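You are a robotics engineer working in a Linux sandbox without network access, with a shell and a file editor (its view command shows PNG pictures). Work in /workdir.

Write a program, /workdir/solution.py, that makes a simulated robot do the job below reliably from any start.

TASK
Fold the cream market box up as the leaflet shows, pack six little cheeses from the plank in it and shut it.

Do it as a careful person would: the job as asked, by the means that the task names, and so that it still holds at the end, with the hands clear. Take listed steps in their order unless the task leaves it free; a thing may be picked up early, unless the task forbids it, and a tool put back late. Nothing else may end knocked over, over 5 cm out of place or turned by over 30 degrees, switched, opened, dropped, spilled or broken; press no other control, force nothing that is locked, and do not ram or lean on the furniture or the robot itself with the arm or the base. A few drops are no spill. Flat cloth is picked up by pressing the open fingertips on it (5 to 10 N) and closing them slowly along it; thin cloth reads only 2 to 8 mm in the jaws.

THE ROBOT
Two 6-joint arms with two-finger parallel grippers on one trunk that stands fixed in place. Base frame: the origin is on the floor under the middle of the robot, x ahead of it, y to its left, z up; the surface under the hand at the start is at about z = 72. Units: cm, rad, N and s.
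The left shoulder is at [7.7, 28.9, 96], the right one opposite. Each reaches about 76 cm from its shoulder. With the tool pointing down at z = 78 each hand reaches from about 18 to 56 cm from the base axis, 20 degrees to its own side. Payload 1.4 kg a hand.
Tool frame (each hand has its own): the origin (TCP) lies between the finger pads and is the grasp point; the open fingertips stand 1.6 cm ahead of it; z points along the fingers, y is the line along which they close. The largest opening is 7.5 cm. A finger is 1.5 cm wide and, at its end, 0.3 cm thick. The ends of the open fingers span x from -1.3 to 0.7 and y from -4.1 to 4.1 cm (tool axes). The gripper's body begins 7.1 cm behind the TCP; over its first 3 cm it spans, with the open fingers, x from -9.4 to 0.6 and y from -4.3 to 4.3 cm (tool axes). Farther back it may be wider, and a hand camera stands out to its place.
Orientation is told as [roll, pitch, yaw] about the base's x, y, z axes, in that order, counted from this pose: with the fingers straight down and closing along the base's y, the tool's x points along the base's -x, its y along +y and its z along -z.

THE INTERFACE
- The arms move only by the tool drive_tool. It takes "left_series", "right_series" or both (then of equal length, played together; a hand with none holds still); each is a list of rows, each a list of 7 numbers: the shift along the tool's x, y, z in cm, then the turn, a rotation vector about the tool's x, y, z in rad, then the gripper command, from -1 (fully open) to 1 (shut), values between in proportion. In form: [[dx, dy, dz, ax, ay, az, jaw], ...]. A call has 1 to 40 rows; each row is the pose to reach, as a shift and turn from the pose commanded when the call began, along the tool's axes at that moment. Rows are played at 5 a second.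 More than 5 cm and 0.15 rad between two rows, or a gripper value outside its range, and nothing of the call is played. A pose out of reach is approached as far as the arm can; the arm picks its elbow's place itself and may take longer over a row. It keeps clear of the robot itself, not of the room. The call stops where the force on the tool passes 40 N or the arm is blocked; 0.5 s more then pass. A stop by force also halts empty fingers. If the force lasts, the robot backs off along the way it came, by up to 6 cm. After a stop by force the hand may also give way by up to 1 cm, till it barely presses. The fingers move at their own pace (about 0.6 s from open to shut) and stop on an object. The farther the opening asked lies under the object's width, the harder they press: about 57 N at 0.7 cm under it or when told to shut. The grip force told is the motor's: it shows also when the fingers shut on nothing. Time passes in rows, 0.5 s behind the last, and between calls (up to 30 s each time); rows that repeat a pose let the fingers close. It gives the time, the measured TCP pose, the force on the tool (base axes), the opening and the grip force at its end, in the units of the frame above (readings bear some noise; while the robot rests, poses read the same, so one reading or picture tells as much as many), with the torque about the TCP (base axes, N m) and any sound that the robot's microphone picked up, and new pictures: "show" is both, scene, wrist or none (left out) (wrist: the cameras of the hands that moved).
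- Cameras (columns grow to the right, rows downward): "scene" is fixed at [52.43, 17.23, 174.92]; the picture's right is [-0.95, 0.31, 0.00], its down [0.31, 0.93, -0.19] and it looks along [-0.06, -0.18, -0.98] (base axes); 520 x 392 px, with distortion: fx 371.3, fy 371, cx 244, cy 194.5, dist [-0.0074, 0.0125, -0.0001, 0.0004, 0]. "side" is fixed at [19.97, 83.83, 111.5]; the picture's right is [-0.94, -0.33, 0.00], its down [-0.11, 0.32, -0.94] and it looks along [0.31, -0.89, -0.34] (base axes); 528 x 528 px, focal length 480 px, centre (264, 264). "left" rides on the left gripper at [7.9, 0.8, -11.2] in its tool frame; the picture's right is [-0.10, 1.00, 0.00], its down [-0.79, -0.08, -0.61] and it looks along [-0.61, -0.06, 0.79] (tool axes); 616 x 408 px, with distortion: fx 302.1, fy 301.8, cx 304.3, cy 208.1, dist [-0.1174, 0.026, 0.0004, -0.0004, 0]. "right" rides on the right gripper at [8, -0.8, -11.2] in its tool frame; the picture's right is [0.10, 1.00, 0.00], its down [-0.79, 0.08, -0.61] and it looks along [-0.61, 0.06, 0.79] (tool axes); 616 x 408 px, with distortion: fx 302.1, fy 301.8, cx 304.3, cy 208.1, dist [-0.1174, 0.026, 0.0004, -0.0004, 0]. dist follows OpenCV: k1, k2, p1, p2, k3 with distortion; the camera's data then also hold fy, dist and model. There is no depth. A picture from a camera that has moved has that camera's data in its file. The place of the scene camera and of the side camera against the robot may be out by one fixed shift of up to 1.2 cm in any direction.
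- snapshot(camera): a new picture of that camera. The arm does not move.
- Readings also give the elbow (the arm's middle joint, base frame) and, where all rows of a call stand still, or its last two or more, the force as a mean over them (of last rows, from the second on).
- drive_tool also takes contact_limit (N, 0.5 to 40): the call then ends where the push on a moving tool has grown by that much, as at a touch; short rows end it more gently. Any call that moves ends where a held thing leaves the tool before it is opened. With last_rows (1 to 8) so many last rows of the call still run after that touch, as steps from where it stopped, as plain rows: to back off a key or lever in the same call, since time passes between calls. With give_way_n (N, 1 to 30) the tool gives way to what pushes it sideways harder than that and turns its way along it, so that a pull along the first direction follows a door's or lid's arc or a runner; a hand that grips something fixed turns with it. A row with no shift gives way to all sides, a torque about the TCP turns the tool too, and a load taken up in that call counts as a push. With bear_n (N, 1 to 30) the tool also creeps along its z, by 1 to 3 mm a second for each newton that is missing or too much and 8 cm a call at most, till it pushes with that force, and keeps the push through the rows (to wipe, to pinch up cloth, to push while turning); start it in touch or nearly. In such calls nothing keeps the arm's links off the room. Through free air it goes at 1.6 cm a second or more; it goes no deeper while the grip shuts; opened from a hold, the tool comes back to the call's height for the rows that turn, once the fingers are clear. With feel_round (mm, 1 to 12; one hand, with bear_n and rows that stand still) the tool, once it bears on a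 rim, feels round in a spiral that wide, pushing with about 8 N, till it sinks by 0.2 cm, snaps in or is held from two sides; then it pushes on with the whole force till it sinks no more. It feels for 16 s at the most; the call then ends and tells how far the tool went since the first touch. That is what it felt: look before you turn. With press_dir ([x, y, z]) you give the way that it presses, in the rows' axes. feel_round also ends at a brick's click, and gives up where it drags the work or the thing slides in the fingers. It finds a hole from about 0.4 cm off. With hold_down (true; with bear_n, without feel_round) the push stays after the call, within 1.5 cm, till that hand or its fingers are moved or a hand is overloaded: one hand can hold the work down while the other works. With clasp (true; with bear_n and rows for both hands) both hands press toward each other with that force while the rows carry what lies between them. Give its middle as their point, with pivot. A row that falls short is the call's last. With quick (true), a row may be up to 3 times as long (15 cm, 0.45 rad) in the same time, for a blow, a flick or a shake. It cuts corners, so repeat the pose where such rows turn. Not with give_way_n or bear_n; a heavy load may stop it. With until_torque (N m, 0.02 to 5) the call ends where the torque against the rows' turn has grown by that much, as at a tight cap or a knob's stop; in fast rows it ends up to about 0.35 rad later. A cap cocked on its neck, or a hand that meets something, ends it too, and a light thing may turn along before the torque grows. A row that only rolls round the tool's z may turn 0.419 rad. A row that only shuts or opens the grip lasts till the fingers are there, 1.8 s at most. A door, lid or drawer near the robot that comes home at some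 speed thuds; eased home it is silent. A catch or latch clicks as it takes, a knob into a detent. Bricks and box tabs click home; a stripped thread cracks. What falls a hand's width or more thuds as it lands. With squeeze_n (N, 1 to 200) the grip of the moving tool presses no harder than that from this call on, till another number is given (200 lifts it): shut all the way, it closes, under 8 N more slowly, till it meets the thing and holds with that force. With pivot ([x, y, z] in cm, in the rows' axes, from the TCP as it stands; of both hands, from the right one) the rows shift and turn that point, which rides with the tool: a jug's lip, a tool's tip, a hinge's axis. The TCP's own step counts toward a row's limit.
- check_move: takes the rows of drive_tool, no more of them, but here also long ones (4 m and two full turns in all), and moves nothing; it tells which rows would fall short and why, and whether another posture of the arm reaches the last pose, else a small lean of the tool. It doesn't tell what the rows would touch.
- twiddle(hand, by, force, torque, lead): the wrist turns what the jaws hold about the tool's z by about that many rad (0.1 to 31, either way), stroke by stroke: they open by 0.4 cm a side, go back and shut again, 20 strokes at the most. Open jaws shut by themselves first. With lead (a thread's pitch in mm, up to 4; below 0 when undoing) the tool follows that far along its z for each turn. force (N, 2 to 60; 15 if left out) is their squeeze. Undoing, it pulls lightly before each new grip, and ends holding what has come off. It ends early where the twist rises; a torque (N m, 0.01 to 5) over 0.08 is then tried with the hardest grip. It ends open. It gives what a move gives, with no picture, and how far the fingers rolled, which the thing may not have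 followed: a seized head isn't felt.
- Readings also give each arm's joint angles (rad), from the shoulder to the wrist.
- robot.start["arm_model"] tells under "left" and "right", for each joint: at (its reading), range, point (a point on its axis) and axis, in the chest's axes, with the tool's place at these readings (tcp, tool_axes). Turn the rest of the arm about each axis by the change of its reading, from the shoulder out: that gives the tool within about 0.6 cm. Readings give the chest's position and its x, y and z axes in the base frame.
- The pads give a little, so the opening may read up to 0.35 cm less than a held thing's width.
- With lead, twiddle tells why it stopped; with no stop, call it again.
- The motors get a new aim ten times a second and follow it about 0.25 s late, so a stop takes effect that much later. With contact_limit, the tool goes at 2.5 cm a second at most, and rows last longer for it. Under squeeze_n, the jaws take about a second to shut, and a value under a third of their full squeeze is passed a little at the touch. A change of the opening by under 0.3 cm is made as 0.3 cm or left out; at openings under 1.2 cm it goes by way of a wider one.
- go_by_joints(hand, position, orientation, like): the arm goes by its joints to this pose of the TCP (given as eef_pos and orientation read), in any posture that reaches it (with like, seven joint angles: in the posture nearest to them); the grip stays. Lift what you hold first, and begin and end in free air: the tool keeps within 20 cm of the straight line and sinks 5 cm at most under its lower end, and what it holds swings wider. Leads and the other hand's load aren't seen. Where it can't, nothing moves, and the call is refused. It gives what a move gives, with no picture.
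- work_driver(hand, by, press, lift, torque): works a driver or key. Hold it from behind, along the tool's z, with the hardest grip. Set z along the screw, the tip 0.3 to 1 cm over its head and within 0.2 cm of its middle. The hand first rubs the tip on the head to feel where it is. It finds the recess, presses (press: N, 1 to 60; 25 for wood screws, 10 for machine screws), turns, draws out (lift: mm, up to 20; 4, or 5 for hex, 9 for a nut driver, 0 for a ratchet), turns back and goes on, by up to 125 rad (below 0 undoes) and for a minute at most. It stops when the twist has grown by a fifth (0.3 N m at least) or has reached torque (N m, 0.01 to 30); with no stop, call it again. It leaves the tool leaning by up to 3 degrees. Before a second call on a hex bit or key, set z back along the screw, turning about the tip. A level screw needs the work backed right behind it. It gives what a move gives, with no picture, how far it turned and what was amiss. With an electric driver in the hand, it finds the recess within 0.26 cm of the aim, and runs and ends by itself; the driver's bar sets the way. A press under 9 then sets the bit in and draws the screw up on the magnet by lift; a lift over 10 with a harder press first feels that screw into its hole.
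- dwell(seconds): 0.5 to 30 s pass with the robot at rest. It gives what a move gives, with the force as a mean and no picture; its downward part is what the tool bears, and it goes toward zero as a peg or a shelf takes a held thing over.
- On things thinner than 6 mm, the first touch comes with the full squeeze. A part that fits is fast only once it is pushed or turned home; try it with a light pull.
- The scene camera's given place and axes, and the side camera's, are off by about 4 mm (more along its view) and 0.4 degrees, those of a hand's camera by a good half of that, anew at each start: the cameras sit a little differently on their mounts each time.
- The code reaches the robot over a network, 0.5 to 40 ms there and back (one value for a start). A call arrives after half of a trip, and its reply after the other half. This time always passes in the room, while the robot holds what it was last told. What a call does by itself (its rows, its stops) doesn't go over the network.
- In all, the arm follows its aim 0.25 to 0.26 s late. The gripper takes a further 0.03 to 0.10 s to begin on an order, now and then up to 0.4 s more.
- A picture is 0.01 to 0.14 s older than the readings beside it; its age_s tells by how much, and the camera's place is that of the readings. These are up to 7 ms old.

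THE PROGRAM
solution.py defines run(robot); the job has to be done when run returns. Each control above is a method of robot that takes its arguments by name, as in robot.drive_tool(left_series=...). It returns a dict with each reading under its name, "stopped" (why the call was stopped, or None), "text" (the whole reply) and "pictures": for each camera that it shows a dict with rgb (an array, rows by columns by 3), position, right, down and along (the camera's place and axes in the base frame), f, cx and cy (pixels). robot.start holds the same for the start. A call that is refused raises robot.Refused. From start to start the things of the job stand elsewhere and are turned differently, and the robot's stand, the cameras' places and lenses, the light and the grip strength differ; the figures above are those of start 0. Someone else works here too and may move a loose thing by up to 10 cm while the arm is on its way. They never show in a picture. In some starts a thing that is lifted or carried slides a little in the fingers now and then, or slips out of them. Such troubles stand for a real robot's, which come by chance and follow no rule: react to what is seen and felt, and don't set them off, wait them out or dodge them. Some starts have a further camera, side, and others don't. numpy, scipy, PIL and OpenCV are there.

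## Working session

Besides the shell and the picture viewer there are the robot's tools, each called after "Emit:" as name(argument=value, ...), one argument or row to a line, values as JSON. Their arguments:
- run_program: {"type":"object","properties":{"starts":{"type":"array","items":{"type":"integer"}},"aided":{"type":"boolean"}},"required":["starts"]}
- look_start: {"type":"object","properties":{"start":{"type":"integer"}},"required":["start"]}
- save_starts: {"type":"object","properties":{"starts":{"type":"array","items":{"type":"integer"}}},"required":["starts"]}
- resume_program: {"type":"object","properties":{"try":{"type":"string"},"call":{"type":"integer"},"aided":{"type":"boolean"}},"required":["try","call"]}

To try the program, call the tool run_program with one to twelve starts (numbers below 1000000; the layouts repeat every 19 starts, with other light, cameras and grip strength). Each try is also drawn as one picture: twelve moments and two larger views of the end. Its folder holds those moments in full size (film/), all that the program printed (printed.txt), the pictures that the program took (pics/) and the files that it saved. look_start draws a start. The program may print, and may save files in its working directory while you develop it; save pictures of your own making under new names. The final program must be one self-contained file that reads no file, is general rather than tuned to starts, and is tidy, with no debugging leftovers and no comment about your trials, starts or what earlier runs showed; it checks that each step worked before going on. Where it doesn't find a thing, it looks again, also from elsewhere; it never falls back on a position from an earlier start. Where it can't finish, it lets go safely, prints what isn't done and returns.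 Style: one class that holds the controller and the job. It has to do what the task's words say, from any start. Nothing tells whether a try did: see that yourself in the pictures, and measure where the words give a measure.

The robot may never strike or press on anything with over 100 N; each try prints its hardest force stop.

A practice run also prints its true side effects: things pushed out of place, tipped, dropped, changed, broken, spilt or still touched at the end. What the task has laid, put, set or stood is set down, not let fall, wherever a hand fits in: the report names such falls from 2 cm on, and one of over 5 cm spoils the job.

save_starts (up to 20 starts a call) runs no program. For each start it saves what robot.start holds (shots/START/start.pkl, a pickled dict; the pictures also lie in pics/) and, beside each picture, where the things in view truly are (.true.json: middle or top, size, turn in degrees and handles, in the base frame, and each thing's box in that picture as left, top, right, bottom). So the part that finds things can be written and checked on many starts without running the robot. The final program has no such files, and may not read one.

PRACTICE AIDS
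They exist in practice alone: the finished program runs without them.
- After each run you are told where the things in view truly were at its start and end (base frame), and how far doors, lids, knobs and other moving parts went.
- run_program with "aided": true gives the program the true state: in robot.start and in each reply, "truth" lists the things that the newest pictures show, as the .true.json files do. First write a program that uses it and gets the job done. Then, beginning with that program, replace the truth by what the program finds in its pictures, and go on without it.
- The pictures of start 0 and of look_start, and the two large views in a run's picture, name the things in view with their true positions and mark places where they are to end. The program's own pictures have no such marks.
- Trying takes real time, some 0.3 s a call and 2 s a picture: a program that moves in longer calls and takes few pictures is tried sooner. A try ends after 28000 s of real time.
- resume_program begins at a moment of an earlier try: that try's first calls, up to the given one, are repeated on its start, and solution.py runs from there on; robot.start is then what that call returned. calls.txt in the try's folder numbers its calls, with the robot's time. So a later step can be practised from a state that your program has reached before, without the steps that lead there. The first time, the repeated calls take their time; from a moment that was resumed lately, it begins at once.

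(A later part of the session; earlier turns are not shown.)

```bash
cd /workdir && cat p_head.py p_motion.py
```

```text
"""Folds the market box from its flat blank, packs six cheeses and shuts it.

Lengths are in cm and angles in degrees, joint angles in rad. The box frame has
its origin on the table under the middle of the floor, u toward the lid, v to
the left and z up. Panels are described where they lie in the flat blank.
"""
from collections import namedtuple
from contextlib import suppress
from copy import deepcopy
from functools import partial
from itertools import product
from types import SimpleNamespace

import cv2
import numpy as np
from scipy.spatial.transform import Rotation

HANDS = ("left", "right")
SIGN = {"left": 1, "right": -1}
OTHER = {"left": "right", "right": "left"}
TABLE = 72.0
CARD = 0.3
OPEN = 7.5
TIP = (0.0, 0.0, 1.6)
DOWN = np.diag([-1.0, 1.0, -1.0])
JOINTS = [0, 1, 3, 4, 5, 6]
STIFFNESS = np.array([80.0, 80.0, 80.0, 12.0, 12.0, 10.0])
FLEX = np.radians([0.0, 0.0, 0.0, 1.1, 1.0, 1.0])

# A place for a hand: its point `tip` (tool axes) at `point`, pushing with `force`.
Way = namedtuple("Way", "point turn width tip force", defaults=(None, TIP, (0, 0, 0)))
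Panel = namedtuple("Panel", "parent pivot axis outline")
# Fingers flat on both faces of a panel, as in the flat blank: their tips at `spot`, so deep above the card,
# pointing toward `heading`, with the camera to the left (`side` 1) or right (-1) of that.
Grip = namedtuple("Grip", "panel spot heading side depth", defaults=(0.0,))


def mirrored(outline):
    return [(u, -v) for u, v in outline]


def whole(half):
    return half + mirrored(half)[::-1]


SIDE = [(-6.8, 9.65), (6.8, 9.65), (6.8, 14.52), (-6.8, 14.52)]
FRONT_EAR = [(-6.8, 9.95), (-12.75, 9.95), (-12.75, 13.25), (-10.8, 14.3), (-6.8, 14.3)]
BACK_EAR = [(6.8, 9.95), (12.6, 9.95), (12.6, 13.25), (10.7, 14.3), (6.8, 14.3)]
WING = [(12.7, 9.2), (24.65, 9.2), (23.25, 13.25), (17.2, 13.25), (14.9, 11.98), (13.37, 10.58)]
INNER = [(-17.45, 3.7), (-17.75, 3.8), (-17.75, 6.8), (-17.45, 6.9), (-17.45, 9.1), (-12.75, 9.35)]
PANELS = {
    "floor": Panel(None, None, None, whole([(-7.15, 9.65), (7.15, 9.65)])),
    "left side": Panel("floor", (0, 9.65), (1, 0, 0), SIDE),
    "right side": Panel("floor", (0, -9.65), (-1, 0, 0), mirrored(SIDE)),
    "left front ear": Panel("left side", (-6.8, 0), (0, 1, 0), FRONT_EAR),
    "right front ear": Panel("right side", (-6.8, 0), (0, 1, 0), mirrored(FRONT_EAR)),
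    "left back ear": Panel("left side", (6.8, 0), (0, -1, 0), BACK_EAR),
    "right back ear": Panel("right side", (6.8, 0), (0, -1, 0), mirrored(BACK_EAR)),
    "front wall": Panel("floor", (-7.15, 0), (0, 1, 0), whole([(-12.05, 9.65), (-7.15, 9.65)])),
    "wall top": Panel("front wall", (-12.05, 0), (0, 1, 0), whole([(-12.75, 9.35), (-12.05, 9.35)])),
    "inner wall": Panel("wall top", (-12.75, 0), (0, 1, 0), whole(INNER)),
    "back wall": Panel("floor", (7.15, 0), (0, -1, 0), whole([(7.15, 9.65), (12.1, 9.65)])),
    "lid": Panel("back wall", (12.1, 0), (0, -1, 0), whole([(12.1, 9.2), (25.35, 9.2)])),
    "left lid wing": Panel("lid", (0, 9.2), (1, 0, 0), WING),
    "right lid wing": Panel("lid", (0, -9.2), (-1, 0, 0), mirrored(WING)),
    "lid flap": Panel("lid", (25.35, 0), (0, -1, 0), whole([(25.35, 8.65), (29.5, 7.45)])),
}

FOLDS = list(PANELS)[1:]

# The unknowns: the box's place and turn, its folds, the arms' joint offsets and the cameras' mounts.
CAMERAS = (*HANDS, "scene")
OFFSETS = {"left": slice(17, 23), "right": slice(23, 29)}
MOUNTS = {"left": slice(29, 35), "right": slice(35, 41), "scene": slice(41, 47)}
FIRST_DOUBT = np.r_[20, 20, 1, [0.01] * 14, [0.008, 0.02, 0.03, 0.04, 0.04, 0.04] * 2,
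                    [0.2, 0.2, 0.3, 0.005, 0.005, 0.005] * 2, 0.7, 0.7, 0.9, 0.007, 0.007, 0.007]
DRIFT = np.r_[0.3, 0.3, 0.017, [0.026] * 14, [0.0005] * 12, np.zeros(18)]
BELIEF = ("origin", "yaw", "angles", "offsets", "mounts", "spread", "support")
UNKNOWNS = len(FIRST_DOUBT)
SAMPLE_WORTH = 0.25
JITTER = {True: np.repeat([0.08, 0.003], 3), False: np.repeat([0.03, 0.0003], 3)}

# Rough shapes of the hand in tool axes, to tell what it hides.
CUBE = np.array(list(product((-1.0, 1.0), repeat=3)))
BALL = np.array([point / np.linalg.norm(point) for point in np.array(list(product((-1, 0, 1), repeat=3))) if point.any()])
FINGER = [(x, y, z) for z, low, thick in ((1.7, -1.3, 0.4), (-5.0, -6.8, 2.9), (-7.0, -8.0, 2.9))
          for x in (low, 0.8) for y in (-0.1, thick)]
PALM = ((-4.3, 0, -8.4), (5.2, 5.0, 1.6))
STALK = (((8.5, 0, -11.7), (1.6, 2.0, 1.6)), ((0, 0, -14), (1, 1, 1)))

# The cheeses: their size, the tops on which they may stand, and their rows and columns in the box.
CHEESE_RADIUS, CHEESE_HEIGHT, PLANK = 2.45, 2.4, TABLE + 1.0
RING = np.array([(np.cos(angle), np.sin(angle), 0) for angle in np.radians(np.arange(0, 360, 7.5))])
SLOTS = ((1, 0), (1, 1), (1, -1), (-1, 0), (-1, 1), (-1, -1))

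# Poses from which the hands' cameras see the flat blank: fingertips, then azimuth, tilt and roll.
VIEWS = {"left": [((32, 18, 95), 0, 0, 0), ((32, 0, 90), -20, 25, 50), ((54, 10, 91), -90, 35, 70),
                  ((52, 15, 85), 60, 25, -100), ((37, 29, 92), 0, 40, -100)],
         "right": [((36, -5, 93), 0, 3, 55), ((33, -5, 88), 10, 25, 90), ((46, 7, 85), -10, 30, 80),
                   ((44, 21, 86), 70, 35, -40), ((32, 5, 91), 90, 42, -20)]}

LOOKOUTS = {"left": ((34, 37, 91), 0, 10, -60), "right": ((32, -14, 91), 0, 10, 65)}


def spin(vector):
    """Matrix of a rotation vector in rad."""
    angle = np.sqrt(np.dot(vector, vector))
    if angle < 1e-12:
        return np.eye(3)
    x, y, z = np.asarray(vector) / angle
    cross = np.array([[0, -z, y], [z, 0, -x], [-y, x, 0]])
    return np.eye(3) + np.sin(angle) * cross + (1 - np.cos(angle)) * cross @ cross


def unspin(matrix):
    return Rotation.from_matrix(matrix).as_rotvec()


def rx(angle):
    return spin([np.radians(angle), 0, 0])


def ry(angle):
    return spin([0, np.radians(angle), 0])


def rz(angle):
    return spin([0, 0, np.radians(angle)])


def lean(azimuth, tilt, roll=0.0):
    """Tool turn: rolled about the vertical, then tilted to point toward the azimuth."""
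    return rz(azimuth) @ ry(-tilt) @ rz(roll - azimuth) @ DOWN


def sweep(start, end, step=10.0):
    """Values after start up to end, at most a step apart."""
    count = max(1, int(np.ceil(abs(end - start) / step)))
    return np.linspace(start, end, count + 1)[1:]


def grid(reach, step, heights=(0.0,)):
    """Shifts over a square, at each of the heights."""
    steps = np.arange(-reach, reach + step / 2, step)
    return np.stack(np.meshgrid(steps, steps, heights), -1).reshape(-1, 3)


def side_grip(hand, tilt, u=0.0):
    sign, height = SIGN[hand], 1.4 if tilt < 0 else 1.9
    return Grip(hand + " side", (u, sign * (9.65 + height)), sign * (tilt - 90), -sign)


def front_grip(height):
    return Grip("front wall", (-7.0 - height, -5.0), 32, -1, 0.35)


def shifted(way, shift):
    return way._replace(point=np.add(way.point, shift))


def raised(way, height, width=None):
    return shifted(way, (0, 0, height))._replace(width=way.width if width is None else width)


def tipped(way, pivot, turn):
    """A way that rides with the box as this is turned about a point."""
    return way._replace(point=pivot + turn @ np.subtract(way.point, pivot), turn=turn @ way.turn)


def panel_frames(angles):
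    """Turn and shift that take each panel from the flat blank to the box frame."""
    frames = {}
    for name, panel in PANELS.items():
        if panel.parent is None:
            frames[name] = (np.eye(3), np.array([0, 0, CARD / 2]))
            continue
        turn, shift = frames[panel.parent]
        fold = spin(np.radians(angles[name]) * np.array(panel.axis, float))
        pivot = np.array([*panel.pivot, 0.0])
        frames[name] = (turn @ fold, shift + turn @ (pivot - fold @ pivot))
    return frames


def on_lid(slope, wall, reach, v):
    """A point on the outside of the lid, so far from its hinge."""
    hinge = np.array([7.15, v, CARD / 2]) + ry(-wall) @ (4.95, 0, 0)
    return hinge + ry(-slope) @ (reach, 0, -CARD / 2)


def panel_map():
    """The flat blank as a picture of panel numbers, 20 cells to the cm."""
    cells = np.full((640, 1000), -1, np.int16)
    for index, panel in reversed(list(enumerate(PANELS.values()))):
        cv2.fillPoly(cells, [np.round((np.array(panel.outline) + (19, 16)) * 20).astype(np.int32)], index)
    return cells


def at_pixels(image, pixels):
    cells = np.clip(np.round(pixels), 0, np.array(image.shape[1::-1]) - 1).astype(int)
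    return image[cells[..., 1], cells[..., 0]]


def panel_at(spots, cells=panel_map()):
    return at_pixels(cells, (spots + (19, 16)) * 20)


def rim_points():
    """Points along the panels' rims: place, outward direction, whether the rim is cut, and the panel."""
    rows = []
    for index, panel in enumerate(PANELS.values()):
        corners = np.array(panel.outline, float)
        for start, end in zip(corners, np.roll(corners, -1, 0)):
            length = np.linalg.norm(end - start)
            outward = (end - start)[::-1] * (1, -1) / length
            outward *= -1 if panel_at((start + end) / 2 + 0.15 * outward) == index else 1
            count = int(length / 0.5) if length > 0.65 else 0
            for spot in start + np.outer((np.arange(count) + 0.5) / max(count, 1), end - start):
                if panel_at(spot + 0.12 * outward) >= 0 or panel_at(spot + 0.45 * outward) < 0:
                    rows.append((*spot, 0, *outward, 0, panel_at(spot + 0.12 * outward) < 0, index))
    rows = np.array(rows)
    return SimpleNamespace(point=rows[:, :3], outward=rows[:, 3:6], free=rows[:, 6] > 0, panel=rows[:, 7].astype(int))


def carries(name, other):
    """Whether a panel's fold moves the other panel."""
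    return other is not None and (name == other or carries(name, PANELS[other].parent))


RIMS = rim_points()
CARRIES = np.array([[carries(name, other) for other in PANELS] for name in PANELS])


def camera_pose(picture):
    left, _, right = np.linalg.svd(np.array([picture["right"], picture["down"], picture["along"]]).T)
    return np.array(picture["position"], float), left @ right


def project(view, points):
    """Pixels of points, and whether they lie before the camera."""
    local = (points - view.place) @ view.turn
    flat = local[..., :2] / np.maximum(local[..., 2:], 0.5)
    square = np.minimum((flat ** 2).sum(-1, keepdims=True), 2.5)
    first, second, *skew = view.bend[:4]
    skew = np.array(skew[::-1])
    bent = flat * (1 + first * square + second * square ** 2 + 2 * (flat @ skew)[..., None]) + skew * square
    return bent * view.focal + view.centre, local[..., 2] > 1.0


def find_edges(view, pixels, normals, bright, reach, count=5):
    """The sharpest steps in the picture along lines through pixels: their distances and strengths."""
    steps = np.arange(-np.ceil(reach.max(initial=0)) - 4, np.ceil(reach.max(initial=0)) + 4.1, 0.5)
    if not len(pixels):
        return {"places": np.zeros((0, count)), "strengths": np.zeros((0, count))}
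    lines = (pixels[:, None] + normals[:, None] * steps[:, None]).astype(np.float32)
    sideways = (normals[:, None, ::-1] * (1, -1)).astype(np.float32)
    colours = sum(cv2.remap(view.image, lines + shift * sideways, None, cv2.INTER_LINEAR, borderMode=cv2.BORDER_REPLICATE)
                  for shift in (-1.5, 0, 1.5)) / 3
    fall = (colours[:, :-4] - colours[:, 4:]) / (cv2.blur(colours, (17, 1))[:, 2:-2] + 20)
    paler = fall[..., 2] - fall[..., 0]
    sharp = np.where(bright[:, None], np.maximum(fall[..., 2], 0), np.hypot(fall[..., 1], 1.5 * paler))
    before, peak, after = sharp[:, :-2], sharp[:, 1:-1], sharp[:, 2:]
    places = steps[3:-3] + 0.25 * (before - after) / np.minimum(before + after - 2 * peak, -1e-6)
    valid = (peak > before) & (peak >= after) & (np.abs(steps[3:-3]) <= reach[:, None])
    strengths = np.where(valid & (at_pixels(view.hidden, lines[:, 3:-3]) == 0), np.tanh(np.maximum(peak - 0.04, 0) / 0.12), 0)
    best = np.argsort(-strengths * (1 - 0.5 * np.abs(steps[3:-3]) / reach[:, None]), axis=1)[:, :count]
    return {"places": np.take_along_axis(places, best, 1), "strengths": np.take_along_axis(strengths, best, 1)}


def settle(marks, firmness, moved, change, blur):
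    """Draws the model onto the edges found, ever more narrowly.

    Gives the score, the change of the unknowns, their spread and which points lie on an edge.
    """
    for share in blur * np.array([1, 0.7, 0.5, 0.35, 0.25, 0.17, 0.1, 0.06, 0.03, 0, 0, 0]):
        width = 0.9 ** 2 + (share * marks.doubt) ** 2
        gaps = marks.places - (marks.motion @ change)[:, None]
        belief = marks.strengths * np.exp(-0.5 * gaps ** 2 / width[:, None])
        weights = SAMPLE_WORTH * belief / ((belief.sum(1) + 0.25) * width)[:, None]
        stiffness = firmness + marks.motion.T * weights.sum(1) @ marks.motion
        change = np.linalg.solve(stiffness, marks.motion.T @ (weights * marks.places).sum(1) - firmness @ moved)
    score = SAMPLE_WORTH * np.log1p(belief.sum(1) / 0.25).sum() - 0.5 * (moved + change) @ firmness @ (moved + change)
    return score, change, np.linalg.inv(stiffness), belief.max(1, initial=0) > 0.12


def slope_field(view, blur, red=0.5):
    """Toward where the picture gets paler, at most of length 1, and nothing behind the arms."""
    pale = cv2.GaussianBlur(np.log(view.image[..., 2] + 20) - red * np.log(view.image[..., 0] + 20), (0, 0), blur)
    field = np.stack(np.gradient(pale)[::-1], -1) * blur
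    return field / (np.linalg.norm(field, axis=2, keepdims=True) + 0.06) * (view.hidden == 0)[..., None]


def match(view, field, points, outward, shifts):
    """How well a pale thing with this outline fits the picture at each shift."""
    inward = project(view, points - 0.05 * outward)[0] - project(view, points)[0]
    inward /= np.linalg.norm(inward, axis=1)[:, None]
    return (at_pixels(field, project(view, points + shifts[:, None])[0]) * inward).sum(2).mean(1)


def match_cheese(view, foot, shifts, blur):
    """How well a cheese fits the picture, standing on this point moved by each shift."""
    far = RING @ (foot - view.place) > 0
    points = foot + RING * CHEESE_RADIUS + np.outer(np.where(far, CHEESE_HEIGHT - 0.3, 0.15), (0, 0, 1))
    return match(view, slope_field(view, blur, 0.8 if view.name in HANDS else 0.5), points, RING, shifts)


def dark_apex(image, pixel):
    """The top of the dark wedge that a finger makes near a pixel."""
    left, top = np.round(pixel).astype(int) - 25
    patch = cv2.resize(image[top:top + 56, left:left + 51, 0], None, fx=4, fy=4, interpolation=cv2.INTER_CUBIC)
    limit = np.percentile(patch[-40:], 15) + 30
    for _ in range(2):
        labels = cv2.connectedComponents((patch < limit).astype(np.uint8))[1]
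        rows, columns = np.nonzero(labels == 1 + np.bincount(labels[-30:].ravel(), minlength=2)[1:].argmax())
        if len(rows) < 500 or not 20 <= rows.min() < 170:
            return np.array([1e3, 1e3])
        row, column = rows.min(), columns[rows < rows.min() + 8].mean()
        strip = patch[:, max(int(column) - 3, 0):int(column) + 4]
        limit = (np.median(strip[row + 16:row + 28]) + np.median(strip[row - 20:row - 10])) / 2
    return np.array([left + (column + 0.5) / 4 - 0.5, top + row / 4 - 0.5])


class Failed(Exception):
    """A step could not be done."""


class BoxPacker:
    def __init__(self, robot):
        self.robot = robot
        self.reply = robot.start
        self.arms = {hand: self.arm_model(robot.start, hand) for hand in HANDS}
        self.offsets = {hand: np.zeros(6) for hand in HANDS}
        self.mounts = {camera: np.zeros(6) for camera in CAMERAS}
        self.spread = np.diag(FIRST_DOUBT ** 2)
        self.random = np.random.default_rng(0)
        self.support = np.zeros((2, len(PANELS)))
        self.eyes = {hand: self.eye(hand) for hand in HANDS}
        self.origin = np.array([43.0, 15.0, TABLE])
        self.yaw = 0.0
        self.angles = dict.fromkeys(FOLDS, 0.0)
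        self.widths = {hand: OPEN for hand in HANDS}
        self.grips = dict.fromkeys(HANDS)
        self.clicks = 0
        self.slots = list(SLOTS)
        self.commands, self.goals = {}, {}
        for hand in HANDS:
            self.resync(hand)

    # ------------------------------------------------------------ kinematics

    @staticmethod
    def arm_model(start, hand):
        model = start["arm_model"][hand]
        chest = np.array(start["chest position"], float)
        axes = np.array(model["axis"], float)[JOINTS]
        left, _, right = np.linalg.svd(np.array(model["tool_axes"]).T)
        return {"at": np.array(model["at"])[JOINTS], "range": np.array(model["range"])[JOINTS],
                "points": np.array(model["point"])[JOINTS] + chest,
                "axes": axes / np.linalg.norm(axes, axis=1)[:, None],
                "tcp": np.array(model["tcp"]) + chest, "turn": left @ right}

    def forward(self, hand, joints):
        """Place and turn of the TCP, and a point and the axis of each joint."""
        arm = self.arms[hand]
        turn, shift, points, axes = np.eye(3), np.zeros(3), [], []
        for point, axis, angle in zip(arm["points"], arm["axes"], joints - arm["at"]):
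            points.append(turn @ point + shift)
            axes.append(turn @ axis)
            step = spin(axis * angle)
            shift = shift + turn @ (point - step @ point)
            turn = turn @ step
        return turn @ arm["tcp"] + shift, turn @ arm["turn"], np.array(points), np.array(axes)

    def inverse(self, hand, place, turn, joints):
        """Joint angles for a pose, near the given ones, and how far they fall short."""
        limits = self.arms[hand]["range"] + self.offsets[hand][:, None]
        for _ in range(40):
            at, now, points, axes = self.forward(hand, joints)
            error = np.r_[place - at, 20 * unspin(turn @ now.T)]
            if np.linalg.norm(error) < 0.05:
                break
            jacobian = np.vstack([np.cross(axes, at - points).T, 20 * axes.T])
            step = np.linalg.solve(jacobian.T @ jacobian + np.eye(6), jacobian.T @ error)
            step *= min(1.0, 0.4 / np.abs(step).max())
            joints = np.clip(joints + step, limits[:, 0], limits[:, 1])
        return joints, np.linalg.norm(error)

    def joint_errors(self, hand, joints):
        """True joint angles less those read: fixed offsets and the sag of the wrist."""
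        place, turn, points, axes = self.forward(hand, joints)
        torque = np.cross(place - 12 * turn[:, 2] - points, [0, 0, -0.0785])
        torque[3] += np.cross(points[4] - points[3], [0, 0, -0.039])
        return self.offsets[hand] + FLEX * (torque * axes).sum(1)

    def displaced(self, hand, place, turn, joints, change):
        """A pose as it is after the joints have moved by a small change."""
        before, after = self.forward(hand, joints), self.forward(hand, joints + change)
        return place + after[0] - before[0], after[1] @ before[1].T @ turn

    def joints(self, hand):
        return np.array(self.reply[hand + "_joint angles"])[JOINTS]

    def reading(self, hand):
        turn = Rotation.from_euler("xyz", self.reply[hand + "_orientation"]).as_matrix() @ DOWN
        return np.array(self.reply[hand + "_eef_pos"], float), turn

    def pose(self, hand):
        """Where the TCP truly is, as far as known."""
        joints = self.joints(hand)
        return self.displaced(hand, *self.reading(hand), joints, self.joint_errors(hand, joints))

    def to_world(self, point):
        return self.origin + rz(self.yaw) @ np.asarray(point, float)

    def to_box(self, point):
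        return rz(self.yaw).T @ (np.asarray(point, float) - self.origin)

    def where(self, hand, tip=TIP):
        """A point of the tool in the box frame."""
        place, turn = self.pose(hand)
        return self.to_box(place + turn @ np.array(tip, float))

    # ---------------------------------------------------------------- motion

    def resync(self, hand):
        self.commands[hand] = self.reading(hand)
        self.goals[hand] = (*self.pose(hand), np.zeros(3))

    def fixed(self, point, turn, width=None):
        """A way given in the base frame."""
        return Way(self.to_box(point), rz(self.yaw).T @ turn, width)

    def plan(self, hand, ways, step, swing):
        """Rows through the ways: the true pose meant, its command and the opening."""
        place, turn, force = self.goals[hand]
        width, joints, rows = self.widths[hand], self.joints(hand), []
        for way in ways:
            tip = np.array(way.tip, float)
            first, last = place + turn @ tip, self.to_world(way.point)
            twist = unspin(turn.T @ rz(self.yaw) @ way.turn)
            push = rz(self.yaw) @ np.array(way.force, float)
            width = width if way.width is None else way.width
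            count = int(np.ceil(max(1, np.linalg.norm(last - first) / step, np.linalg.norm(twist) / swing,
                                    np.linalg.norm(push - force) / 2.5)))
            for part in np.arange(1, count + 1) / count:
                now, point = turn @ spin(twist * part), first + (last - first) * part
                goal = (point - now @ tip, now, force + (push - force) * part)
                joints, _ = self.inverse(hand, goal[0], now, joints)
                _, _, points, axes = self.forward(hand, joints)
                change = np.cross(axes, point - points) @ goal[2] / 100 * (1 / STIFFNESS + FLEX)
                change -= self.joint_errors(hand, joints)
                rows.append((goal, self.displaced(hand, goal[0], now, joints, change), width))
            place, turn, force = goal
        return rows

    def series(self, hand, rows):
        place, turn = self.commands[hand]
        return [[*map(float, turn.T @ (p - place)), *map(float, unspin(turn.T @ t)),
                 float(np.clip(1 - 2 * width / OPEN, -1, 1))] for _, (p, t), width in rows]

    def move(self, left=None, right=None, step=3.0, swing=0.11, **options):
        """Takes the hands through their ways together."""
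        plans = {hand: self.plan(hand, ways, step, swing) for hand, ways in zip(HANDS, (left, right)) if ways}
        length = max(map(len, plans.values()))
        for first in range(0, length, 40):
            parts = {hand: (rows + rows[-1:] * (length - len(rows)))[first:first + 40]
                     for hand, rows in plans.items()}
            self.call("drive_tool", **{hand + "_series": self.series(hand, rows)
                                       for hand, rows in parts.items()}, **options)
            for hand, rows in parts.items():
                self.goals[hand], self.commands[hand], self.widths[hand] = rows[-1]
            if self.reply["stopped"] or "out of reach" in self.reply["text"]:
                self.check_arrival(parts)

    def check_arrival(self, hands):
        """After a move that ended early, makes sure that the hands got nearly there."""
        goals = {hand: self.goals[hand] for hand in hands}
        for hand in hands:
            self.resync(hand)
        for hand, (place, turn, _) in goals.items():
            at, now = self.pose(hand)
            if np.linalg.norm(at - place) > 2.0 or np.linalg.norm(unspin(now.T @ turn)) > 0.15:
                raise Failed(self.reply["stopped"] or f"the {hand} hand can't get there")

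    def act(self, hand, ways, **options):
        self.move(**{hand: ways}, **options)

    def posture(self, hand, way):
        """Joint angles for a way, and how far they fall short of it."""
        turn = rz(self.yaw) @ way.turn
        place = self.to_world(way.point) - turn @ np.array(way.tip, float)
        return self.inverse(hand, place, turn, np.array([0.5, 0.7, 1.3, 1.1, 1.57, 0.0]))

    def swing_to(self, hand, way):
        """Ways that lead to a far one by even joint motion."""
        start, end = self.joints(hand) + self.offsets[hand], self.posture(hand, way)[0]
        poses = [self.forward(hand, start + part * (end - start))
                 for part in sweep(0, 1, 0.08 / max(0.08, np.abs(end - start).max()))[:-1]]
        return [self.fixed(place + turn @ np.array(TIP), turn, way.width) for place, turn, _, _ in poses] + [way]

    def travel(self, **ways):
        self.move(**{hand: self.swing_to(hand, way) for hand, way in ways.items()}, step=4.5, swing=0.14)

    def here(self, hand):
        """The way at which a hand is now."""
        return Way(self.where(hand), rz(-self.yaw) @ self.pose(hand)[1])

    def call(self, control, **arguments):
        try:
            self.reply = getattr(self.robot, control)(**arguments)
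        except self.robot.Refused as refusal:
            raise Failed(f"refused: {refusal}") from None
        self.clicks += self.reply["text"].partition("heard:")[2].partition("\n")[0].count("click")

    def wait(self, seconds):
        self.call("dwell", seconds=seconds)

    def park(self, *hands):
        self.travel(**{hand: self.fixed((36, SIGN[hand] * 42, 94), DOWN, OPEN) for hand in hands})
```

```bash
cd /workdir && cat p_vision.py
```

```text
    # ---------------------------------------------------------------- seeing

    def doubt(self, shift, turn):
        """Allows for the box having moved by about so much."""
        self.spread[:3, :3] += np.diag([shift, shift, np.radians(turn)]) ** 2

    def expect(self, angles, doubt):
        """Sets folds to what they should be now, give or take."""
        for name, angle in angles.items():
            index = 3 + FOLDS.index(name)
            self.angles[name] = angle
            self.spread[index], self.spread[:, index] = 0, 0
            self.spread[index, index] = np.radians(doubt) ** 2

    def correct(self, change):
        self.origin[:2] += change[:2]
        self.yaw += np.degrees(change[2])
        for name, angle in zip(FOLDS, change[3:]):
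            self.angles[name] += np.degrees(angle)
        for hand in HANDS:
            self.offsets[hand] += change[OFFSETS[hand]]
        for camera in CAMERAS:
            self.mounts[camera] += change[MOUNTS[camera]]

    def belief(self):
        return deepcopy({name: getattr(self, name) for name in BELIEF})

    def believe(self, belief):
        vars(self).update(deepcopy(belief))

    def eye(self, hand):
        """Place and turn of a hand's camera in the tool's axes."""
        (place, turn), (tcp, tool) = camera_pose(self.reply["pictures"][hand]), self.reading(hand)
        return tool.T @ (place - tcp), tool.T @ turn

    def view(self, name):
        return self.prepare(name, self.robot.snapshot(camera=name)["pictures"][name])

    def prepare(self, name, picture):
        """A picture with its camera's data and with a mask of where the arms are in it."""
        view = SimpleNamespace(
            name=name, given=camera_pose(picture), bend=picture.get("dist", (0, 0, 0, 0, 0)),
            image=cv2.GaussianBlur(np.asarray(picture["rgb"], np.float32), (0, 0), 0.6),
            focal=np.array([picture["f"], picture.get("fy", picture["f"])]),
            centre=np.array([picture["cx"], picture["cy"]]))
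        self.aim(view)
        view.hidden = np.zeros(view.image.shape[:2], np.uint8)
        for hand in HANDS:
            for points in self.solids(hand, hand == name):
                pixels, seen = project(view, points)
                if seen.sum() > 2:
                    cv2.fillConvexPoly(view.hidden, cv2.convexHull(pixels[seen].astype(np.int32)), 1)
        view.hidden = cv2.dilate(view.hidden, np.ones((7, 7)))
        view.hidden[:3], view.hidden[-3:], view.hidden[:, :3], view.hidden[:, -3:] = 1, 1, 1, 1
        return view

    def aim(self, view, jitter=np.zeros(6)):
        """Sets the true place of a view's camera, and how its shift and turn depend on the unknowns."""
        place, turn = view.given
        view.leverage = np.zeros((6, UNKNOWNS))
        if view.name in HANDS:
            (tcp, tool), (place, turn) = self.pose(view.name), self.eyes[view.name]
            place, turn = tcp + tool @ place, tool @ turn
            _, _, points, axes = self.forward(view.name, self.joints(view.name) + self.offsets[view.name])
            view.leverage[:, OFFSETS[view.name]] = np.vstack([np.cross(axes, place - points).T, axes.T])
        mount = self.mounts[view.name]
        view.leverage[:, MOUNTS[view.name]] = np.kron(np.eye(2), turn)
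        view.place = place + turn @ mount[:3] + jitter[:3]
        view.turn = spin(jitter[3:]) @ turn @ spin(mount[3:])

    def solids(self, hand, fingers_only):
        """Sets of points whose hulls cover an arm."""
        place, turn = self.pose(hand)
        half = self.reply[hand + "_grip_width"] / 2
        parts = [np.array(FINGER) * (1, side, 1) + (0, side * half, 0) for side in (1, -1)] + [CUBE * PALM[1] + PALM[0]]
        if fingers_only:
            return [place + part @ turn.T for part in parts]
        parts += [np.vstack([CUBE * size + centre for centre, size in STALK])]
        points = self.forward(hand, self.joints(hand) + self.offsets[hand])[2]
        chain = [place + turn @ (-4.5, 0, -12), *points[[4, 3, 2, 1]]]
        return ([place + part @ turn.T for part in parts]
                + [np.vstack([a + BALL * radius, b + BALL * radius])
                   for a, b, radius in zip(chain, chain[1:], (5.0, 5.5, 5.0, 5.5))])

    def world_frames(self):
        return [(rz(self.yaw) @ turn, self.to_world(shift)) for turn, shift in panel_frames(self.angles).values()]

    def box_depth(self, eye, points):
        """How far along the rays from an eye to points the box is first met, as a share of the way."""
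        depth = np.full(len(points), np.inf)
        for index, (turn, shift) in enumerate(self.world_frames()):
            start, rays = (eye - shift) @ turn, (points - eye) @ turn
            for face in (-0.45 * CARD, 0.0, 0.45 * CARD):
                share = (face - start[2]) / np.where(np.abs(rays[:, 2]) < 1e-9, 1e-9, rays[:, 2])
                hit = (panel_at(start[:2] + share[:, None] * rays[:, :2]) == index) & (share > 0)
                depth[hit] = np.minimum(depth[hit], share[hit])
        return depth

    def edges(self, view):
        """Points on the box's edges that a view should show, their directions, kinds and panels."""
        turns, shifts = (np.array(part)[RIMS.panel] for part in zip(*self.world_frames()))
        middle, outward = np.einsum("nij,nj->ni", turns, RIMS.point) + shifts, np.einsum("nij,nj->ni", turns, RIMS.outward)
        sight = middle - view.place
        reach = np.linalg.norm(sight, axis=1)
        normal = turns[:, :, 2] * -np.sign((turns[:, :, 2] * sight).sum(1))[:, None]
        facing, band = -(normal * sight).sum(1) / reach, -(outward * sight).sum(1) / reach
        wide = RIMS.free & (CARD * np.abs(band) * view.focal[0] / reach > 3) & (band > 0)
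        near, far = middle + normal * CARD / 2, middle - normal * CARD / 2
        pick = np.r_[np.arange(len(middle)), np.flatnonzero(wide)]
        points = np.vstack([np.where(band[:, None] > 0, far, near), near[wide]])
        inner = np.arange(len(pick)) >= len(middle)
        across = np.cross(np.cross(outward, normal), sight)
        across *= np.sign((across * (outward - normal * np.sign(band)[:, None] * 0.2)).sum(1))[:, None]
        across = (across / np.linalg.norm(across, axis=1)[:, None])[pick]
        pixels, seen = project(view, points)
        seen &= ~at_pixels(view.hidden, pixels).astype(bool) & (np.abs(facing) + np.abs(band) > 0.35)[pick]
        pick, points, across, inner = pick[seen], points[seen], across[seen], inner[seen]
        own, beyond = (self.box_depth(view.place, points + gap * across) for gap in (-0.08, 0.1))
        clear = (own > 1 - 0.6 / reach[pick]) & (inner | (beyond > 1 + 0.7 / reach[pick]))
        bright = np.isinf(beyond) & (normal[pick, 2] > 0.6) | inner & (normal[pick, 2] > 0.8)
        return points[clear], across[clear], bright[clear], RIMS.panel[pick][clear]

    def measure(self, view, spread, column):
        """For each edge point: how it moves in the picture with the unknowns, and sharp edges near it."""
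        points, across, bright, panels = self.edges(view)
        pixels = project(view, points)[0]
        slopes = np.stack([project(view, points + step)[0] - pixels for step in np.eye(3) * 0.01], 2) / 0.01
        along = np.einsum("nij,nj->ni", slopes, np.cross(across, points - view.place))
        normals = along[:, ::-1] * (1, -1) / np.linalg.norm(along, axis=1)[:, None]
        pull = np.einsum("ni,nij->nj", normals, slopes)
        sign = np.sign((pull * across).sum(1))[:, None]
        normals, pull = normals * sign, pull * sign
        motion = np.zeros((len(points), len(spread)))
        motion[:, column:column + 6] = -np.hstack([pull, np.cross(points - view.place, pull)])
        motion[:, :UNKNOWNS] = motion[:, column:column + 6] @ view.leverage
        motion[:, :2], motion[:, 2] = pull[:, :2], np.cross(points - self.origin, pull)[:, 2]
        for index, (turn, shift) in enumerate(self.world_frames()[1:]):
            panel = PANELS[FOLDS[index]]
            arms = points - shift - turn @ (*panel.pivot, 0)
            motion[:, 3 + index] = np.cross(arms, pull) @ turn @ panel.axis * CARRIES[index + 1, panels]
        doubt = np.sqrt((motion @ spread * motion).sum(1))
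        return SimpleNamespace(motion=motion, doubt=doubt, panels=panels, pixels=pixels, normals=normals,
                               **find_edges(view, pixels, normals, bright, np.clip(3 * doubt + 3, 4, 60)))

    def fit(self, views, tries=12):
        """Fits the box, the arms' errors and the cameras to the views. Gives the share of edges found."""
        size = UNKNOWNS + 6 * len(views)
        prior = np.zeros((size, size))
        prior[:UNKNOWNS, :UNKNOWNS] = self.spread
        prior[UNKNOWNS:, UNKNOWNS:] = np.diag(np.concatenate([JITTER[view.name in HANDS] for view in views]) ** 2)
        firmness, total, spread = np.linalg.inv(prior), np.zeros(size), prior
        for view in views:
            self.aim(view)
        for stage in range(3):
            found = [self.measure(view, spread, UNKNOWNS + 6 * index) for index, view in enumerate(views)]
            marks = SimpleNamespace(**{key: np.concatenate([getattr(part, key) for part in found]) for key in vars(found[0])})
            starts = self.random.multivariate_normal(np.zeros(size), spread, 1 + tries // 4 ** stage)
            starts[0] = 0
            _, change, tight, hits = max((settle(marks, firmness, total, start, 0.6 if index else 1.0)
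                                          for index, start in enumerate(starts)), key=lambda result: result[0])
            total, spread = total + change, tight + (0.15, 0.0, 0.0)[stage] * prior
            self.correct(change)
            for index, view in enumerate(views):
                self.aim(view, total[UNKNOWNS + 6 * index:][:6])
        self.spread = tight[:UNKNOWNS, :UNKNOWNS]
        self.support = np.array([np.bincount(marks.panels[kind], minlength=len(PANELS)) for kind in (hits, ~hits)])
        self.debug = (found, change, hits)

    def share(self, panel=None):
        """The share of the edges, or of one panel's, that the last fit found in the pictures."""
        found, missed = self.support.sum(1) if panel is None else self.support[:, list(PANELS).index(panel)]
        return (found + 2) / (found + missed + 4)

    def search(self, view, reach):
        """Finds the box in the overhead view, wherever it lies within reach."""
        self.aim(view)
        origin, shifts, best = self.origin, grid(reach, 0.7), []
        hidden, view.hidden = view.hidden, np.zeros_like(view.hidden)
        points, across, bright, _ = self.edges(view)
        view.hidden = hidden
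        field, keep = slope_field(view, 1.8), np.flatnonzero(bright)[::max(1, bright.sum() // 130)]
        for turn in range(-48, 49, 3):
            scores = match(view, field, origin + (points[keep] - origin) @ rz(turn).T, across[keep] @ rz(turn).T, shifts)
            best.append((scores.max(), turn, *shifts[scores.argmax()]))
        _, turn, *shift = max(best)
        self.origin, self.yaw = origin + shift, self.yaw + turn
        self.spread[:3], self.spread[:, :3] = 0, 0
        self.doubt(0.9, 2.5)

    def reconsider(self, views, start, guesses, panel=None):
        """Fits anew after each of the guesses, and keeps the outcome if it is clearly better."""
        best, belief = self.support.sum(1) @ (1, -1) + 20, self.belief()
        for guess in guesses:
            self.believe(start)
            guess()
            self.fit(views, 4)
            if self.support.sum(1) @ (1, -1) > best and self.share(panel) > 0.7:
                best, belief = self.support.sum(1) @ (1, -1), self.belief()
        self.believe(belief)

    def look(self, *hands):
        """Fits the model to new pictures from overhead and from these hands, or else from those near the box."""
        hands = hands or [hand for hand in HANDS if np.linalg.norm(self.where(hand)) < 32]
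        views = [self.view(name) for name in ("scene", *hands)]
        self.update(views)
        return views

    def update(self, views):
        self.spread += np.diag(DRIFT ** 2)
        start = self.belief()
        self.fit(views)
        if self.share() < 0.8:
            self.reconsider(views, start, [partial(self.search, views[0], 13)])
        for name in FOLDS:
            if self.share(name) < 0.4:
                start = self.belief()
                start["spread"] += np.diag(DRIFT ** 2)
                self.reconsider(views, start, [partial(self.refold, name, angle) for angle in range(0, 141, 10)], name)
        for view in views:
            self.aim(view)

    def refold(self, name, angle):
        """Guesses a fold's angle anew, and doubts the folds that it carries."""
        self.expect({other: self.angles[other] for other in FOLDS if carries(name, other)}, 8)
        self.expect({name: angle}, 4)

    def sight_fingertips(self, views):
        """Corrects a hand camera's mount by where its views show the open fingertips."""
        view, image = views[-1], np.max([view.image for view in views], axis=0)
        place, turn = self.pose(view.name)
        for side in (1, -1):
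            self.aim(view)
            point = place + turn @ (0.6, side * (OPEN / 2 + 0.21), 1.6)
            pixel = project(view, point[None])[0][0]
            slopes = (project(view, point + np.eye(3) * 0.01)[0] - pixel).T / 0.01
            motion = np.zeros((2, UNKNOWNS))
            motion[:, MOUNTS[view.name]] = -np.hstack([slopes @ view.turn, np.cross(point - view.place, slopes) @ view.turn])
            miss = dark_apex(image, pixel) - pixel
            weight = np.linalg.inv(motion @ self.spread @ motion.T + np.eye(2) * 0.8 ** 2)
            if np.abs(miss).max() < 15:
                gain = self.spread @ motion.T @ weight
                self.correct(gain @ miss)
                self.spread -= gain @ motion @ self.spread

    def loose_cheeses(self, view):
        """The feet of the cheeses that the overhead view shows outside the box."""
        middle, shifts = np.array([44.0, -12.0, PLANK]), grid(24, 0.25)
        scores = match_cheese(view, middle, shifts, 1.2)
        scores[np.isfinite(self.box_depth(view.place, middle + shifts + (0, 0, 2.4)))] = 0
        feet = []
        while scores.max() > 0.5:
            feet.append(middle + shifts[scores.argmax()])
            scores[np.linalg.norm(middle + shifts - feet[-1], axis=1) < 4.5] = 0
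        return feet

    @staticmethod
    def refine_cheese(views, foot, reach, heights):
        """Where near a place a cheese's foot fits the views best, and how well."""
        for shifts, blur in ((grid(reach, 0.2, heights), 2.0), (grid(0.3, 0.05), 1.0)):
            scores = np.mean([match_cheese(view, foot, shifts, blur * (1.8 if view.name in HANDS else 1)) for view in views], 0)
            foot = foot + shifts[scores.argmax()]
        return foot, scores.max()
```

```bash
cd /workdir && sed -n 1,300p p_job.py
```

```text
    # ----------------------------------------------------------------- grips

    def on_panel(self, grip, angles=None, width=None, back=0.0):
        """The way for a grip, or so far back from it, with some folds at other angles than now."""
        turn, shift = panel_frames({**self.angles, **(angles or {})})[grip.panel]
        along, camera = rz(grip.heading)[:, 0], grip.side * rz(grip.heading)[:, 1]
        point = turn @ (np.array([*grip.spot, grip.depth]) - back * along) + shift
        return Way(point, turn @ np.column_stack([camera, np.cross(along, camera), along]), width)

    def folded(self, hand, angle, rise=0.0):
        """The way at which a hand has the panel that it holds at this angle."""
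        grip = self.grips[hand]
        return raised(self.on_panel(grip, {grip.panel: angle}), rise)

    def approach(self, **hovers):
        """Goes to ways near the box and looks, till the box is where it was thought to be."""
        for _ in range(3):
            self.move(**{hand: [hover()] for hand, hover in hovers.items()})
            self.look()
            if self.share() < 0.6:
                raise Failed("the box is not seen")
            if all(np.linalg.norm(self.where(hand, hover().tip) - hover().point) < 2.5 for hand, hover in hovers.items()):
                return
        raise Failed("the box keeps moving")

    def pinch(self, hand, grip, way, squeeze=50):
        self.act(hand, [way._replace(width=0)] * 6, squeeze_n=squeeze)
        self.grips[hand] = grip
        self.check_grip(hand)

    def check_grip(self, hand):
        if not 0.1 < self.reply[hand + "_grip_width"] < 1.3:
            raise Failed(f"the {hand} hand has no hold")

    def take(self, hand, grip, squeeze=50):
        """Comes down on a standing panel along its faces and pinches it."""
        def way(height):
            up = panel_frames(self.angles)[grip.panel][0] @ np.cross((0, 0, 1), PANELS[grip.panel].axis)
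            return shifted(self.on_panel(grip, width=4.5), height * up)

        self.approach(**{hand: partial(way, 7)})
        self.act(hand, [way(4.5), way(0)], step=1.5)
        self.pinch(hand, grip, way(0), squeeze)

    def hold(self, hand, grip, squeeze=50):
        """Has a hand hold a wall upright."""
        if self.grips[hand] != grip:
            self.release(hand)
            self.take(hand, grip, squeeze)
            self.act(hand, [self.folded(hand, 89)])
            self.expect({grip.panel: 88}, 2)

    def release(self, hand, width=3.2, rise=7.0):
        """Opens a hand that holds a wall and lifts it off."""
        grip, way = self.grips[hand], self.here(hand)._replace(width=width)
        if grip:
            self.grips[hand] = None
            self.act(hand, [way] * 3 + [raised(way, rise)], step=1.5)
            self.expect({grip.panel: self.angles[grip.panel] - 3}, 4)

    def carry(self, hand, x, y, yaw, way=None):
        """Slides the box over the table by the wall that a hand holds."""
        way, held, now = way or self.folded(hand, 89), self.here(hand), (self.origin, self.yaw)
        self.origin, self.yaw = np.array([x, y, TABLE]), yaw
        try:
            self.act(hand, [way], step=1)
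        finally:
            self.origin, self.yaw = now
            self.follow(hand, held)
        self.check_grip(hand)

    def follow(self, hand, held):
        """Moves the box's place along with a hand that held it by this way."""
        place, turn = self.pose(hand)
        self.yaw += np.degrees(unspin(turn @ (rz(self.yaw) @ held.turn).T)[2])
        self.origin[:2] += (place + turn @ np.array(TIP) - self.to_world(held.point))[:2]
        self.doubt(0.4, 1.5)

    def require(self, name, low, high):
        if not low <= self.angles[name] <= high:
            raise Failed(f"the {name} stands at {self.angles[name]:.0f} degrees")

    # ----------------------------------------------------------------- sides

    def lift_blank(self):
        """The right hand pins the right side, and the left hand tips the blank up on that side's crease."""
        if self.angles["right side"] > 14:
            return
        hinge, thumb = np.array([0, -9.65, 0]), (-0.6, 3.75, 1.6)
        along, skew = np.clip(self.yaw / 8, -3, 3.5), np.interp(self.yaw, (-35, -15, 15, 35), (12, 0, 0, -12))
        grip = side_grip("left", 30 + skew, along)
        away = self.to_world(hinge)[:2] - (6, -30)
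        bearing = np.degrees(np.arctan2(away[1], away[0])) - self.yaw
        pin = lean((bearing + 90) / 2, np.interp(np.hypot(*away), (45, 62), (15, 40)), 90)
        start = rz(-12) @ rx(-15)

        def pinning(z, force=(0, 0, 0)):
            return Way((0, -10.6, z), pin, 0, force=force)

        def edge(v, z, force=(0, 0, 0)):
            return Way((along, v, z), rz(min(skew, 0)) @ start @ DOWN, OPEN, thumb, force)

        def arc(angle, turn, push, radius=24.2):
            out = rx(angle)[:, 1]
            return Way(hinge + radius * out + (along, 0, 0), rz(min(skew, 0)) @ turn @ DOWN, tip=thumb, force=-push * out)

        def lifted(angle, fold=27):
            return tipped(self.on_panel(grip, {"left side": fold}), hinge, rx(angle))

        self.approach(left=partial(edge, 15.8, 8), right=partial(pinning, 8))
        self.move([edge(15.5, 1.5)], [pinning(1.2), pinning(0.5, (0, 0, -3)), pinning(0.5, (0, 3, -13))], step=1.5)
        self.move([edge(15.5, -0.9), edge(13.2, -0.7), edge(14.5, 0, (0, -7.5, -3))], step=0.7)
        self.move([arc(7, start, 7.5), arc(11, start @ ry(-30), 6.5), arc(13, rz(10) @ rx(-35) @ ry(-30), 5.5),
                   arc(13, rx(-55) @ ry(-25), 3), arc(10, rx(-55) @ ry(-25), 0, 21.3)], step=1.2)
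        self.move([lifted(9, 26)._replace(width=width) for width in (6, 4.5, 3, 1.5)], squeeze_n=40)
        self.pinch("left", grip, lifted(9, 26), 40)
        self.move([lifted(angle) for angle in sweep(9, 50, 7)], step=1.5)
        self.wait(6)
        self.move([lifted(angle) for angle in sweep(50, 25, 8)], step=1.5)
        self.move(right=[pinning(0.5, (0, 0, -3)), Way((0, -9, 8), pin), Way((-2, -20, 13), pin)], step=1.5)
        self.move([lifted(15, 30), lifted(5, 35)] + [self.folded("left", angle, -0.6) for angle in sweep(40, 70)], step=1.5)
        self.expect({"left side": 68, "right side": 24}, 4)
        self.doubt(0.7, 2)
        self.check_grip("left")
        self.look()
        self.require("right side", 14, 90)

    def scoop_side(self, hand):
        """Slips a finger under a side that stands off the table and pinches it."""
        sign, name, grip = SIGN[hand], hand + " side", side_grip(hand, 30)

        def way(u, v, z):
            return Way((u, sign * v, z), self.on_panel(grip, {name: 38}).turn, 4.5, (0, sign * 2.25, 1.6))

        self.approach(**{hand: partial(way, -1, 17.5, 7)})
        self.require(name, 12, 55)
        self.act(hand, [way(-1, 17.5, 3), way(-0.5, 16.5, 0.6), way(0, 11.8, 0.4), self.on_panel(grip, {name: 60}, 3)],
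                 step=1.2)
        self.pinch(hand, grip, self.on_panel(grip, {name: 60}), 40)
        self.expect({name: 59}, 3)

    def raise_side(self, hand, pose):
        """Lays a side far over the floor for a while, so that it stays up."""
        name = hand + " side"
        if not self.grips[hand] and self.angles[name] < 50:
            self.scoop_side(hand)
        elif not self.grips[hand]:
            self.take(hand, side_grip(hand, 30), 40)
        if self.grips[OTHER[hand]]:
            self.release(OTHER[hand])
            self.park(OTHER[hand])
        self.carry(hand, *pose, self.folded(hand, self.angles[name], 0.2))
        self.act(hand, [self.folded(hand, angle, -0.7) for angle in sweep(self.angles[name], 142)], step=1)
        self.wait(12)
        self.act(hand, [self.folded(hand, angle, -0.3) for angle in sweep(142, 88)], step=1)
        self.follow(hand, self.folded(hand, 88))
        self.expect({name: 88}, 3)
        self.check_grip(hand)

    def fold_ear(self, hand, end, first, pose):
        """One hand folds an ear far in for a while, as the other one holds the opposite side."""
        sign, other = SIGN[hand], OTHER[hand]
        name, side = hand + (" back ear" if end > 0 else " front ear"), hand + " side"
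        grip, first = Grip(name, (end * 10.0, sign * 12.0), -sign * 90, -sign * end), max(first, self.angles[name])

        def way(angle, wall=72, width=None, back=0.0):
            return self.on_panel(grip, {name: angle, side: wall}, width, back)

        def start(height):
            return raised(way(first, 72, 4.5)._replace(point=self.on_panel(grip).point), height)

        if self.grips[hand]:
            self.carry(hand, 39, 12, 4)
        if not self.grips[other]:
            self.hold(other, side_grip(other, -10 if other == "left" else 30))
        self.release(hand)
        self.carry(other, *pose)
        self.approach(**{hand: partial(start, 6)})
        self.require(side, 55, 100)
        self.act(hand, [start(3), start(0)], step=1.5)
        self.pinch(hand, grip, way(first, 68), 30)
        self.act(hand, [way(angle) for angle in sweep(first, 140, 6)], step=1)
        self.check_grip(hand)
        self.wait(10)
        self.act(hand, [way(angle) for angle in sweep(140, 95, 6)], step=1)
        self.check_grip(hand)
        self.grips[hand] = None
        self.act(hand, [way(95, 74, 3.0)] * 3 + [way(95, 74, 3.0, 6)], step=1.5)
        self.expect({name: 82, side: 73}, 4)
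        self.look()
        self.require(name, 65, 110)

    # ----------------------------------------------------------------- walls

    def pitch(self, hinge, top, drift):
        """Stands the box up on a crease for a while, so that the table folds what lies beyond it."""
        held = {hand: self.folded(hand, 89) for hand in HANDS if self.grips[hand]}

        def swing(angles):
            self.move(**{hand: [shifted(tipped(way, (hinge, 0, 0), ry(angle)), (-angle * drift, 0, 0)) for angle in angles]
                         for hand, way in held.items()}, step=2)

        swing(sweep(0, top, 4))
        self.wait(10)
        swing(sweep(top, 0, 4))
        self.doubt(0.5, 2)
        for hand in held:
            self.check_grip(hand)

    def raise_front(self):
        if self.angles["front wall"] > 20:
            return
        self.hold("left", side_grip("left", -10))
        self.carry("left", 37, 12, 0)
        self.hold("right", side_grip("right", -10))
        self.pitch(-7.15, -63, 0.19)
        self.expect({"front wall": 30}, 4)
        self.release("right")
        self.move(right=[Way((-2, -20, 14), rx(18) @ rz(45) @ DOWN)])
        self.look()
        self.require("front wall", 20, 90)

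    def roll_front(self):
        """A fingertip pushes the front wall up and its inner wall over, and the fingers pinch the two together."""
        def way(u, z, width, tilt=0.0, outer=0.3, force=(0, 0, 0)):
            return Way((u, -3, z), rx(18) @ ry(-tilt) @ rz(90) @ DOWN, width, (0, -width / 2 - outer, 1.6), force)

        def behind(u, z, force=0.0):
            return way(u + OPEN, z, OPEN, 0, 0, (force, 0, 0))

        def edge(angle, gap=0.0, lift=0.0):
            sin, cos = np.sin(np.radians(angle)), np.cos(np.radians(angle))
            return way(-7.3 - 10.9 * cos - gap, 10.4 * sin - 1.9 + lift, 0, np.interp(angle, (30, 70), (10, 20)),
                       force=(np.interp(angle, (30, 90), (0, 2.5)), 0, 0))

        def over(angle):
            sin, cos = np.sin(np.radians(angle)), np.cos(np.radians(angle))
            u = -7.15 + 4.7 * sin - 0.2 * cos + np.interp(angle, (0, 20), (0, 0.5))
            push = np.interp(angle, (0, 20), (2.5, 4.5))
            return way(u, 5.05 + 4.2 * cos + 0.2 * sin, np.interp(angle, (0, 60), (0, 6.0)),
                       np.interp(angle, (0, 70), (20, 0)), 0.3, (push * cos, 0, -push * sin))

        def inward(angle):
            sin, cos = np.sin(np.radians(angle)), np.cos(np.radians(angle))
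            u = -6.45 + 3.6 * sin - 0.15 * cos
            return way(u, 5.0 + 3.6 * cos + 0.15 * sin, u + 7.4 + np.interp(angle, (100, 130), (1.4, 0)), 0, 0,
                       (0, 0, -np.interp(angle, (100, 125, 150), (6, 8, 4))))

        self.hold("left", side_grip("left", -10))
        self.carry("left", 47.5, 12, 0)
        self.clicks = 0
        if self.angles["wall top"] + self.angles["inner wall"] < 60:
            self.approach(right=lambda: edge(self.angles["front wall"], 1.2, 9))
            start, held = self.angles["front wall"], self.here("left")
            self.move(right=[edge(start, 1.2, 4), edge(start, 1.2, -0.5)], step=1.5)
            self.move(right=[edge(angle) for angle in sweep(start, 90, 5)], step=1.2)
            self.move(right=[over(angle) for angle in sweep(0, 70, 8)], step=0.8)
            self.follow("left", held)
            self.move(right=[inward(100)], step=0.8)
        else:
            self.approach(right=partial(behind, -11.8, 10))
            held = self.here("left")
            self.move(right=[behind(-11.8, 3), behind(-9.5, 3.6), behind(-7.3, 4.3, 2), inward(112)], step=0.8)
        self.follow("left", held)
        self.move(right=[inward(angle) for angle in sweep(106, 145, 6)], step=0.8)
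        self.lock_tabs()

    def lock_tabs(self):
        """Pinches the double wall and strokes down it, ever harder, till its tabs click into the floor."""
        def way(z, width, down=0.0, u=-6.8):
            return Way((u, -3, z), rx(18) @ rz(90) @ DOWN, width, TIP, (0, 0, -down))

        def press(z, down=0.0):
            return Way((-6.8, -3, z), rx(18) @ rz(45) @ DOWN, 0, TIP, (0, 0, -down))

        self.move(right=[way(0.7, 3.8, 2.5, -5.4)] * 3, step=0.8)
        self.move(right=[way(0.7, 0, 1)] * 8, squeeze_n=200)
        self.check_grip("right")
        for squeeze, push in ((13, 26), (17, 31), (9, 22)):
            if self.clicks < 2:
                self.move(right=[way(1.5, 1.6)] * 3 + [way(3.8, 1.6)], step=1)
                self.move(right=[way(3.8, 0)] * 7, squeeze_n=squeeze)
                self.move(right=[way(2.3, 0, push)] * 6 + [way(2.3, 0)])
        self.move(right=[way(2.5, 2.5)] * 3 + [way(7, 2.5)], step=1.5)
        if self.clicks < 2:
            self.move(right=[press(7), press(5.3), press(5.3, 25), press(5.3), press(8)], step=1)
        self.move(right=[Way((-8, -25, 16), rz(20) @ DOWN)])
        self.expect({"left front ear": 90, "right front ear": 90, "left side": 89, "right side": 88}, 2)
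        if self.clicks:
            self.expect({"front wall": 89.5, "wall top": 80, "inner wall": 99}, 1)
        else:
            self.expect({"front wall": 51, "wall top": 53, "inner wall": 63}, 4)
        self.look()
        self.require("front wall", 85, 95)

    def raise_back(self):
        if self.angles["back wall"] > 18:
            return
        self.hold("left", side_grip("left", 48, 2.0), 200)
        self.carry("left", 47.5, 12, 0)
```

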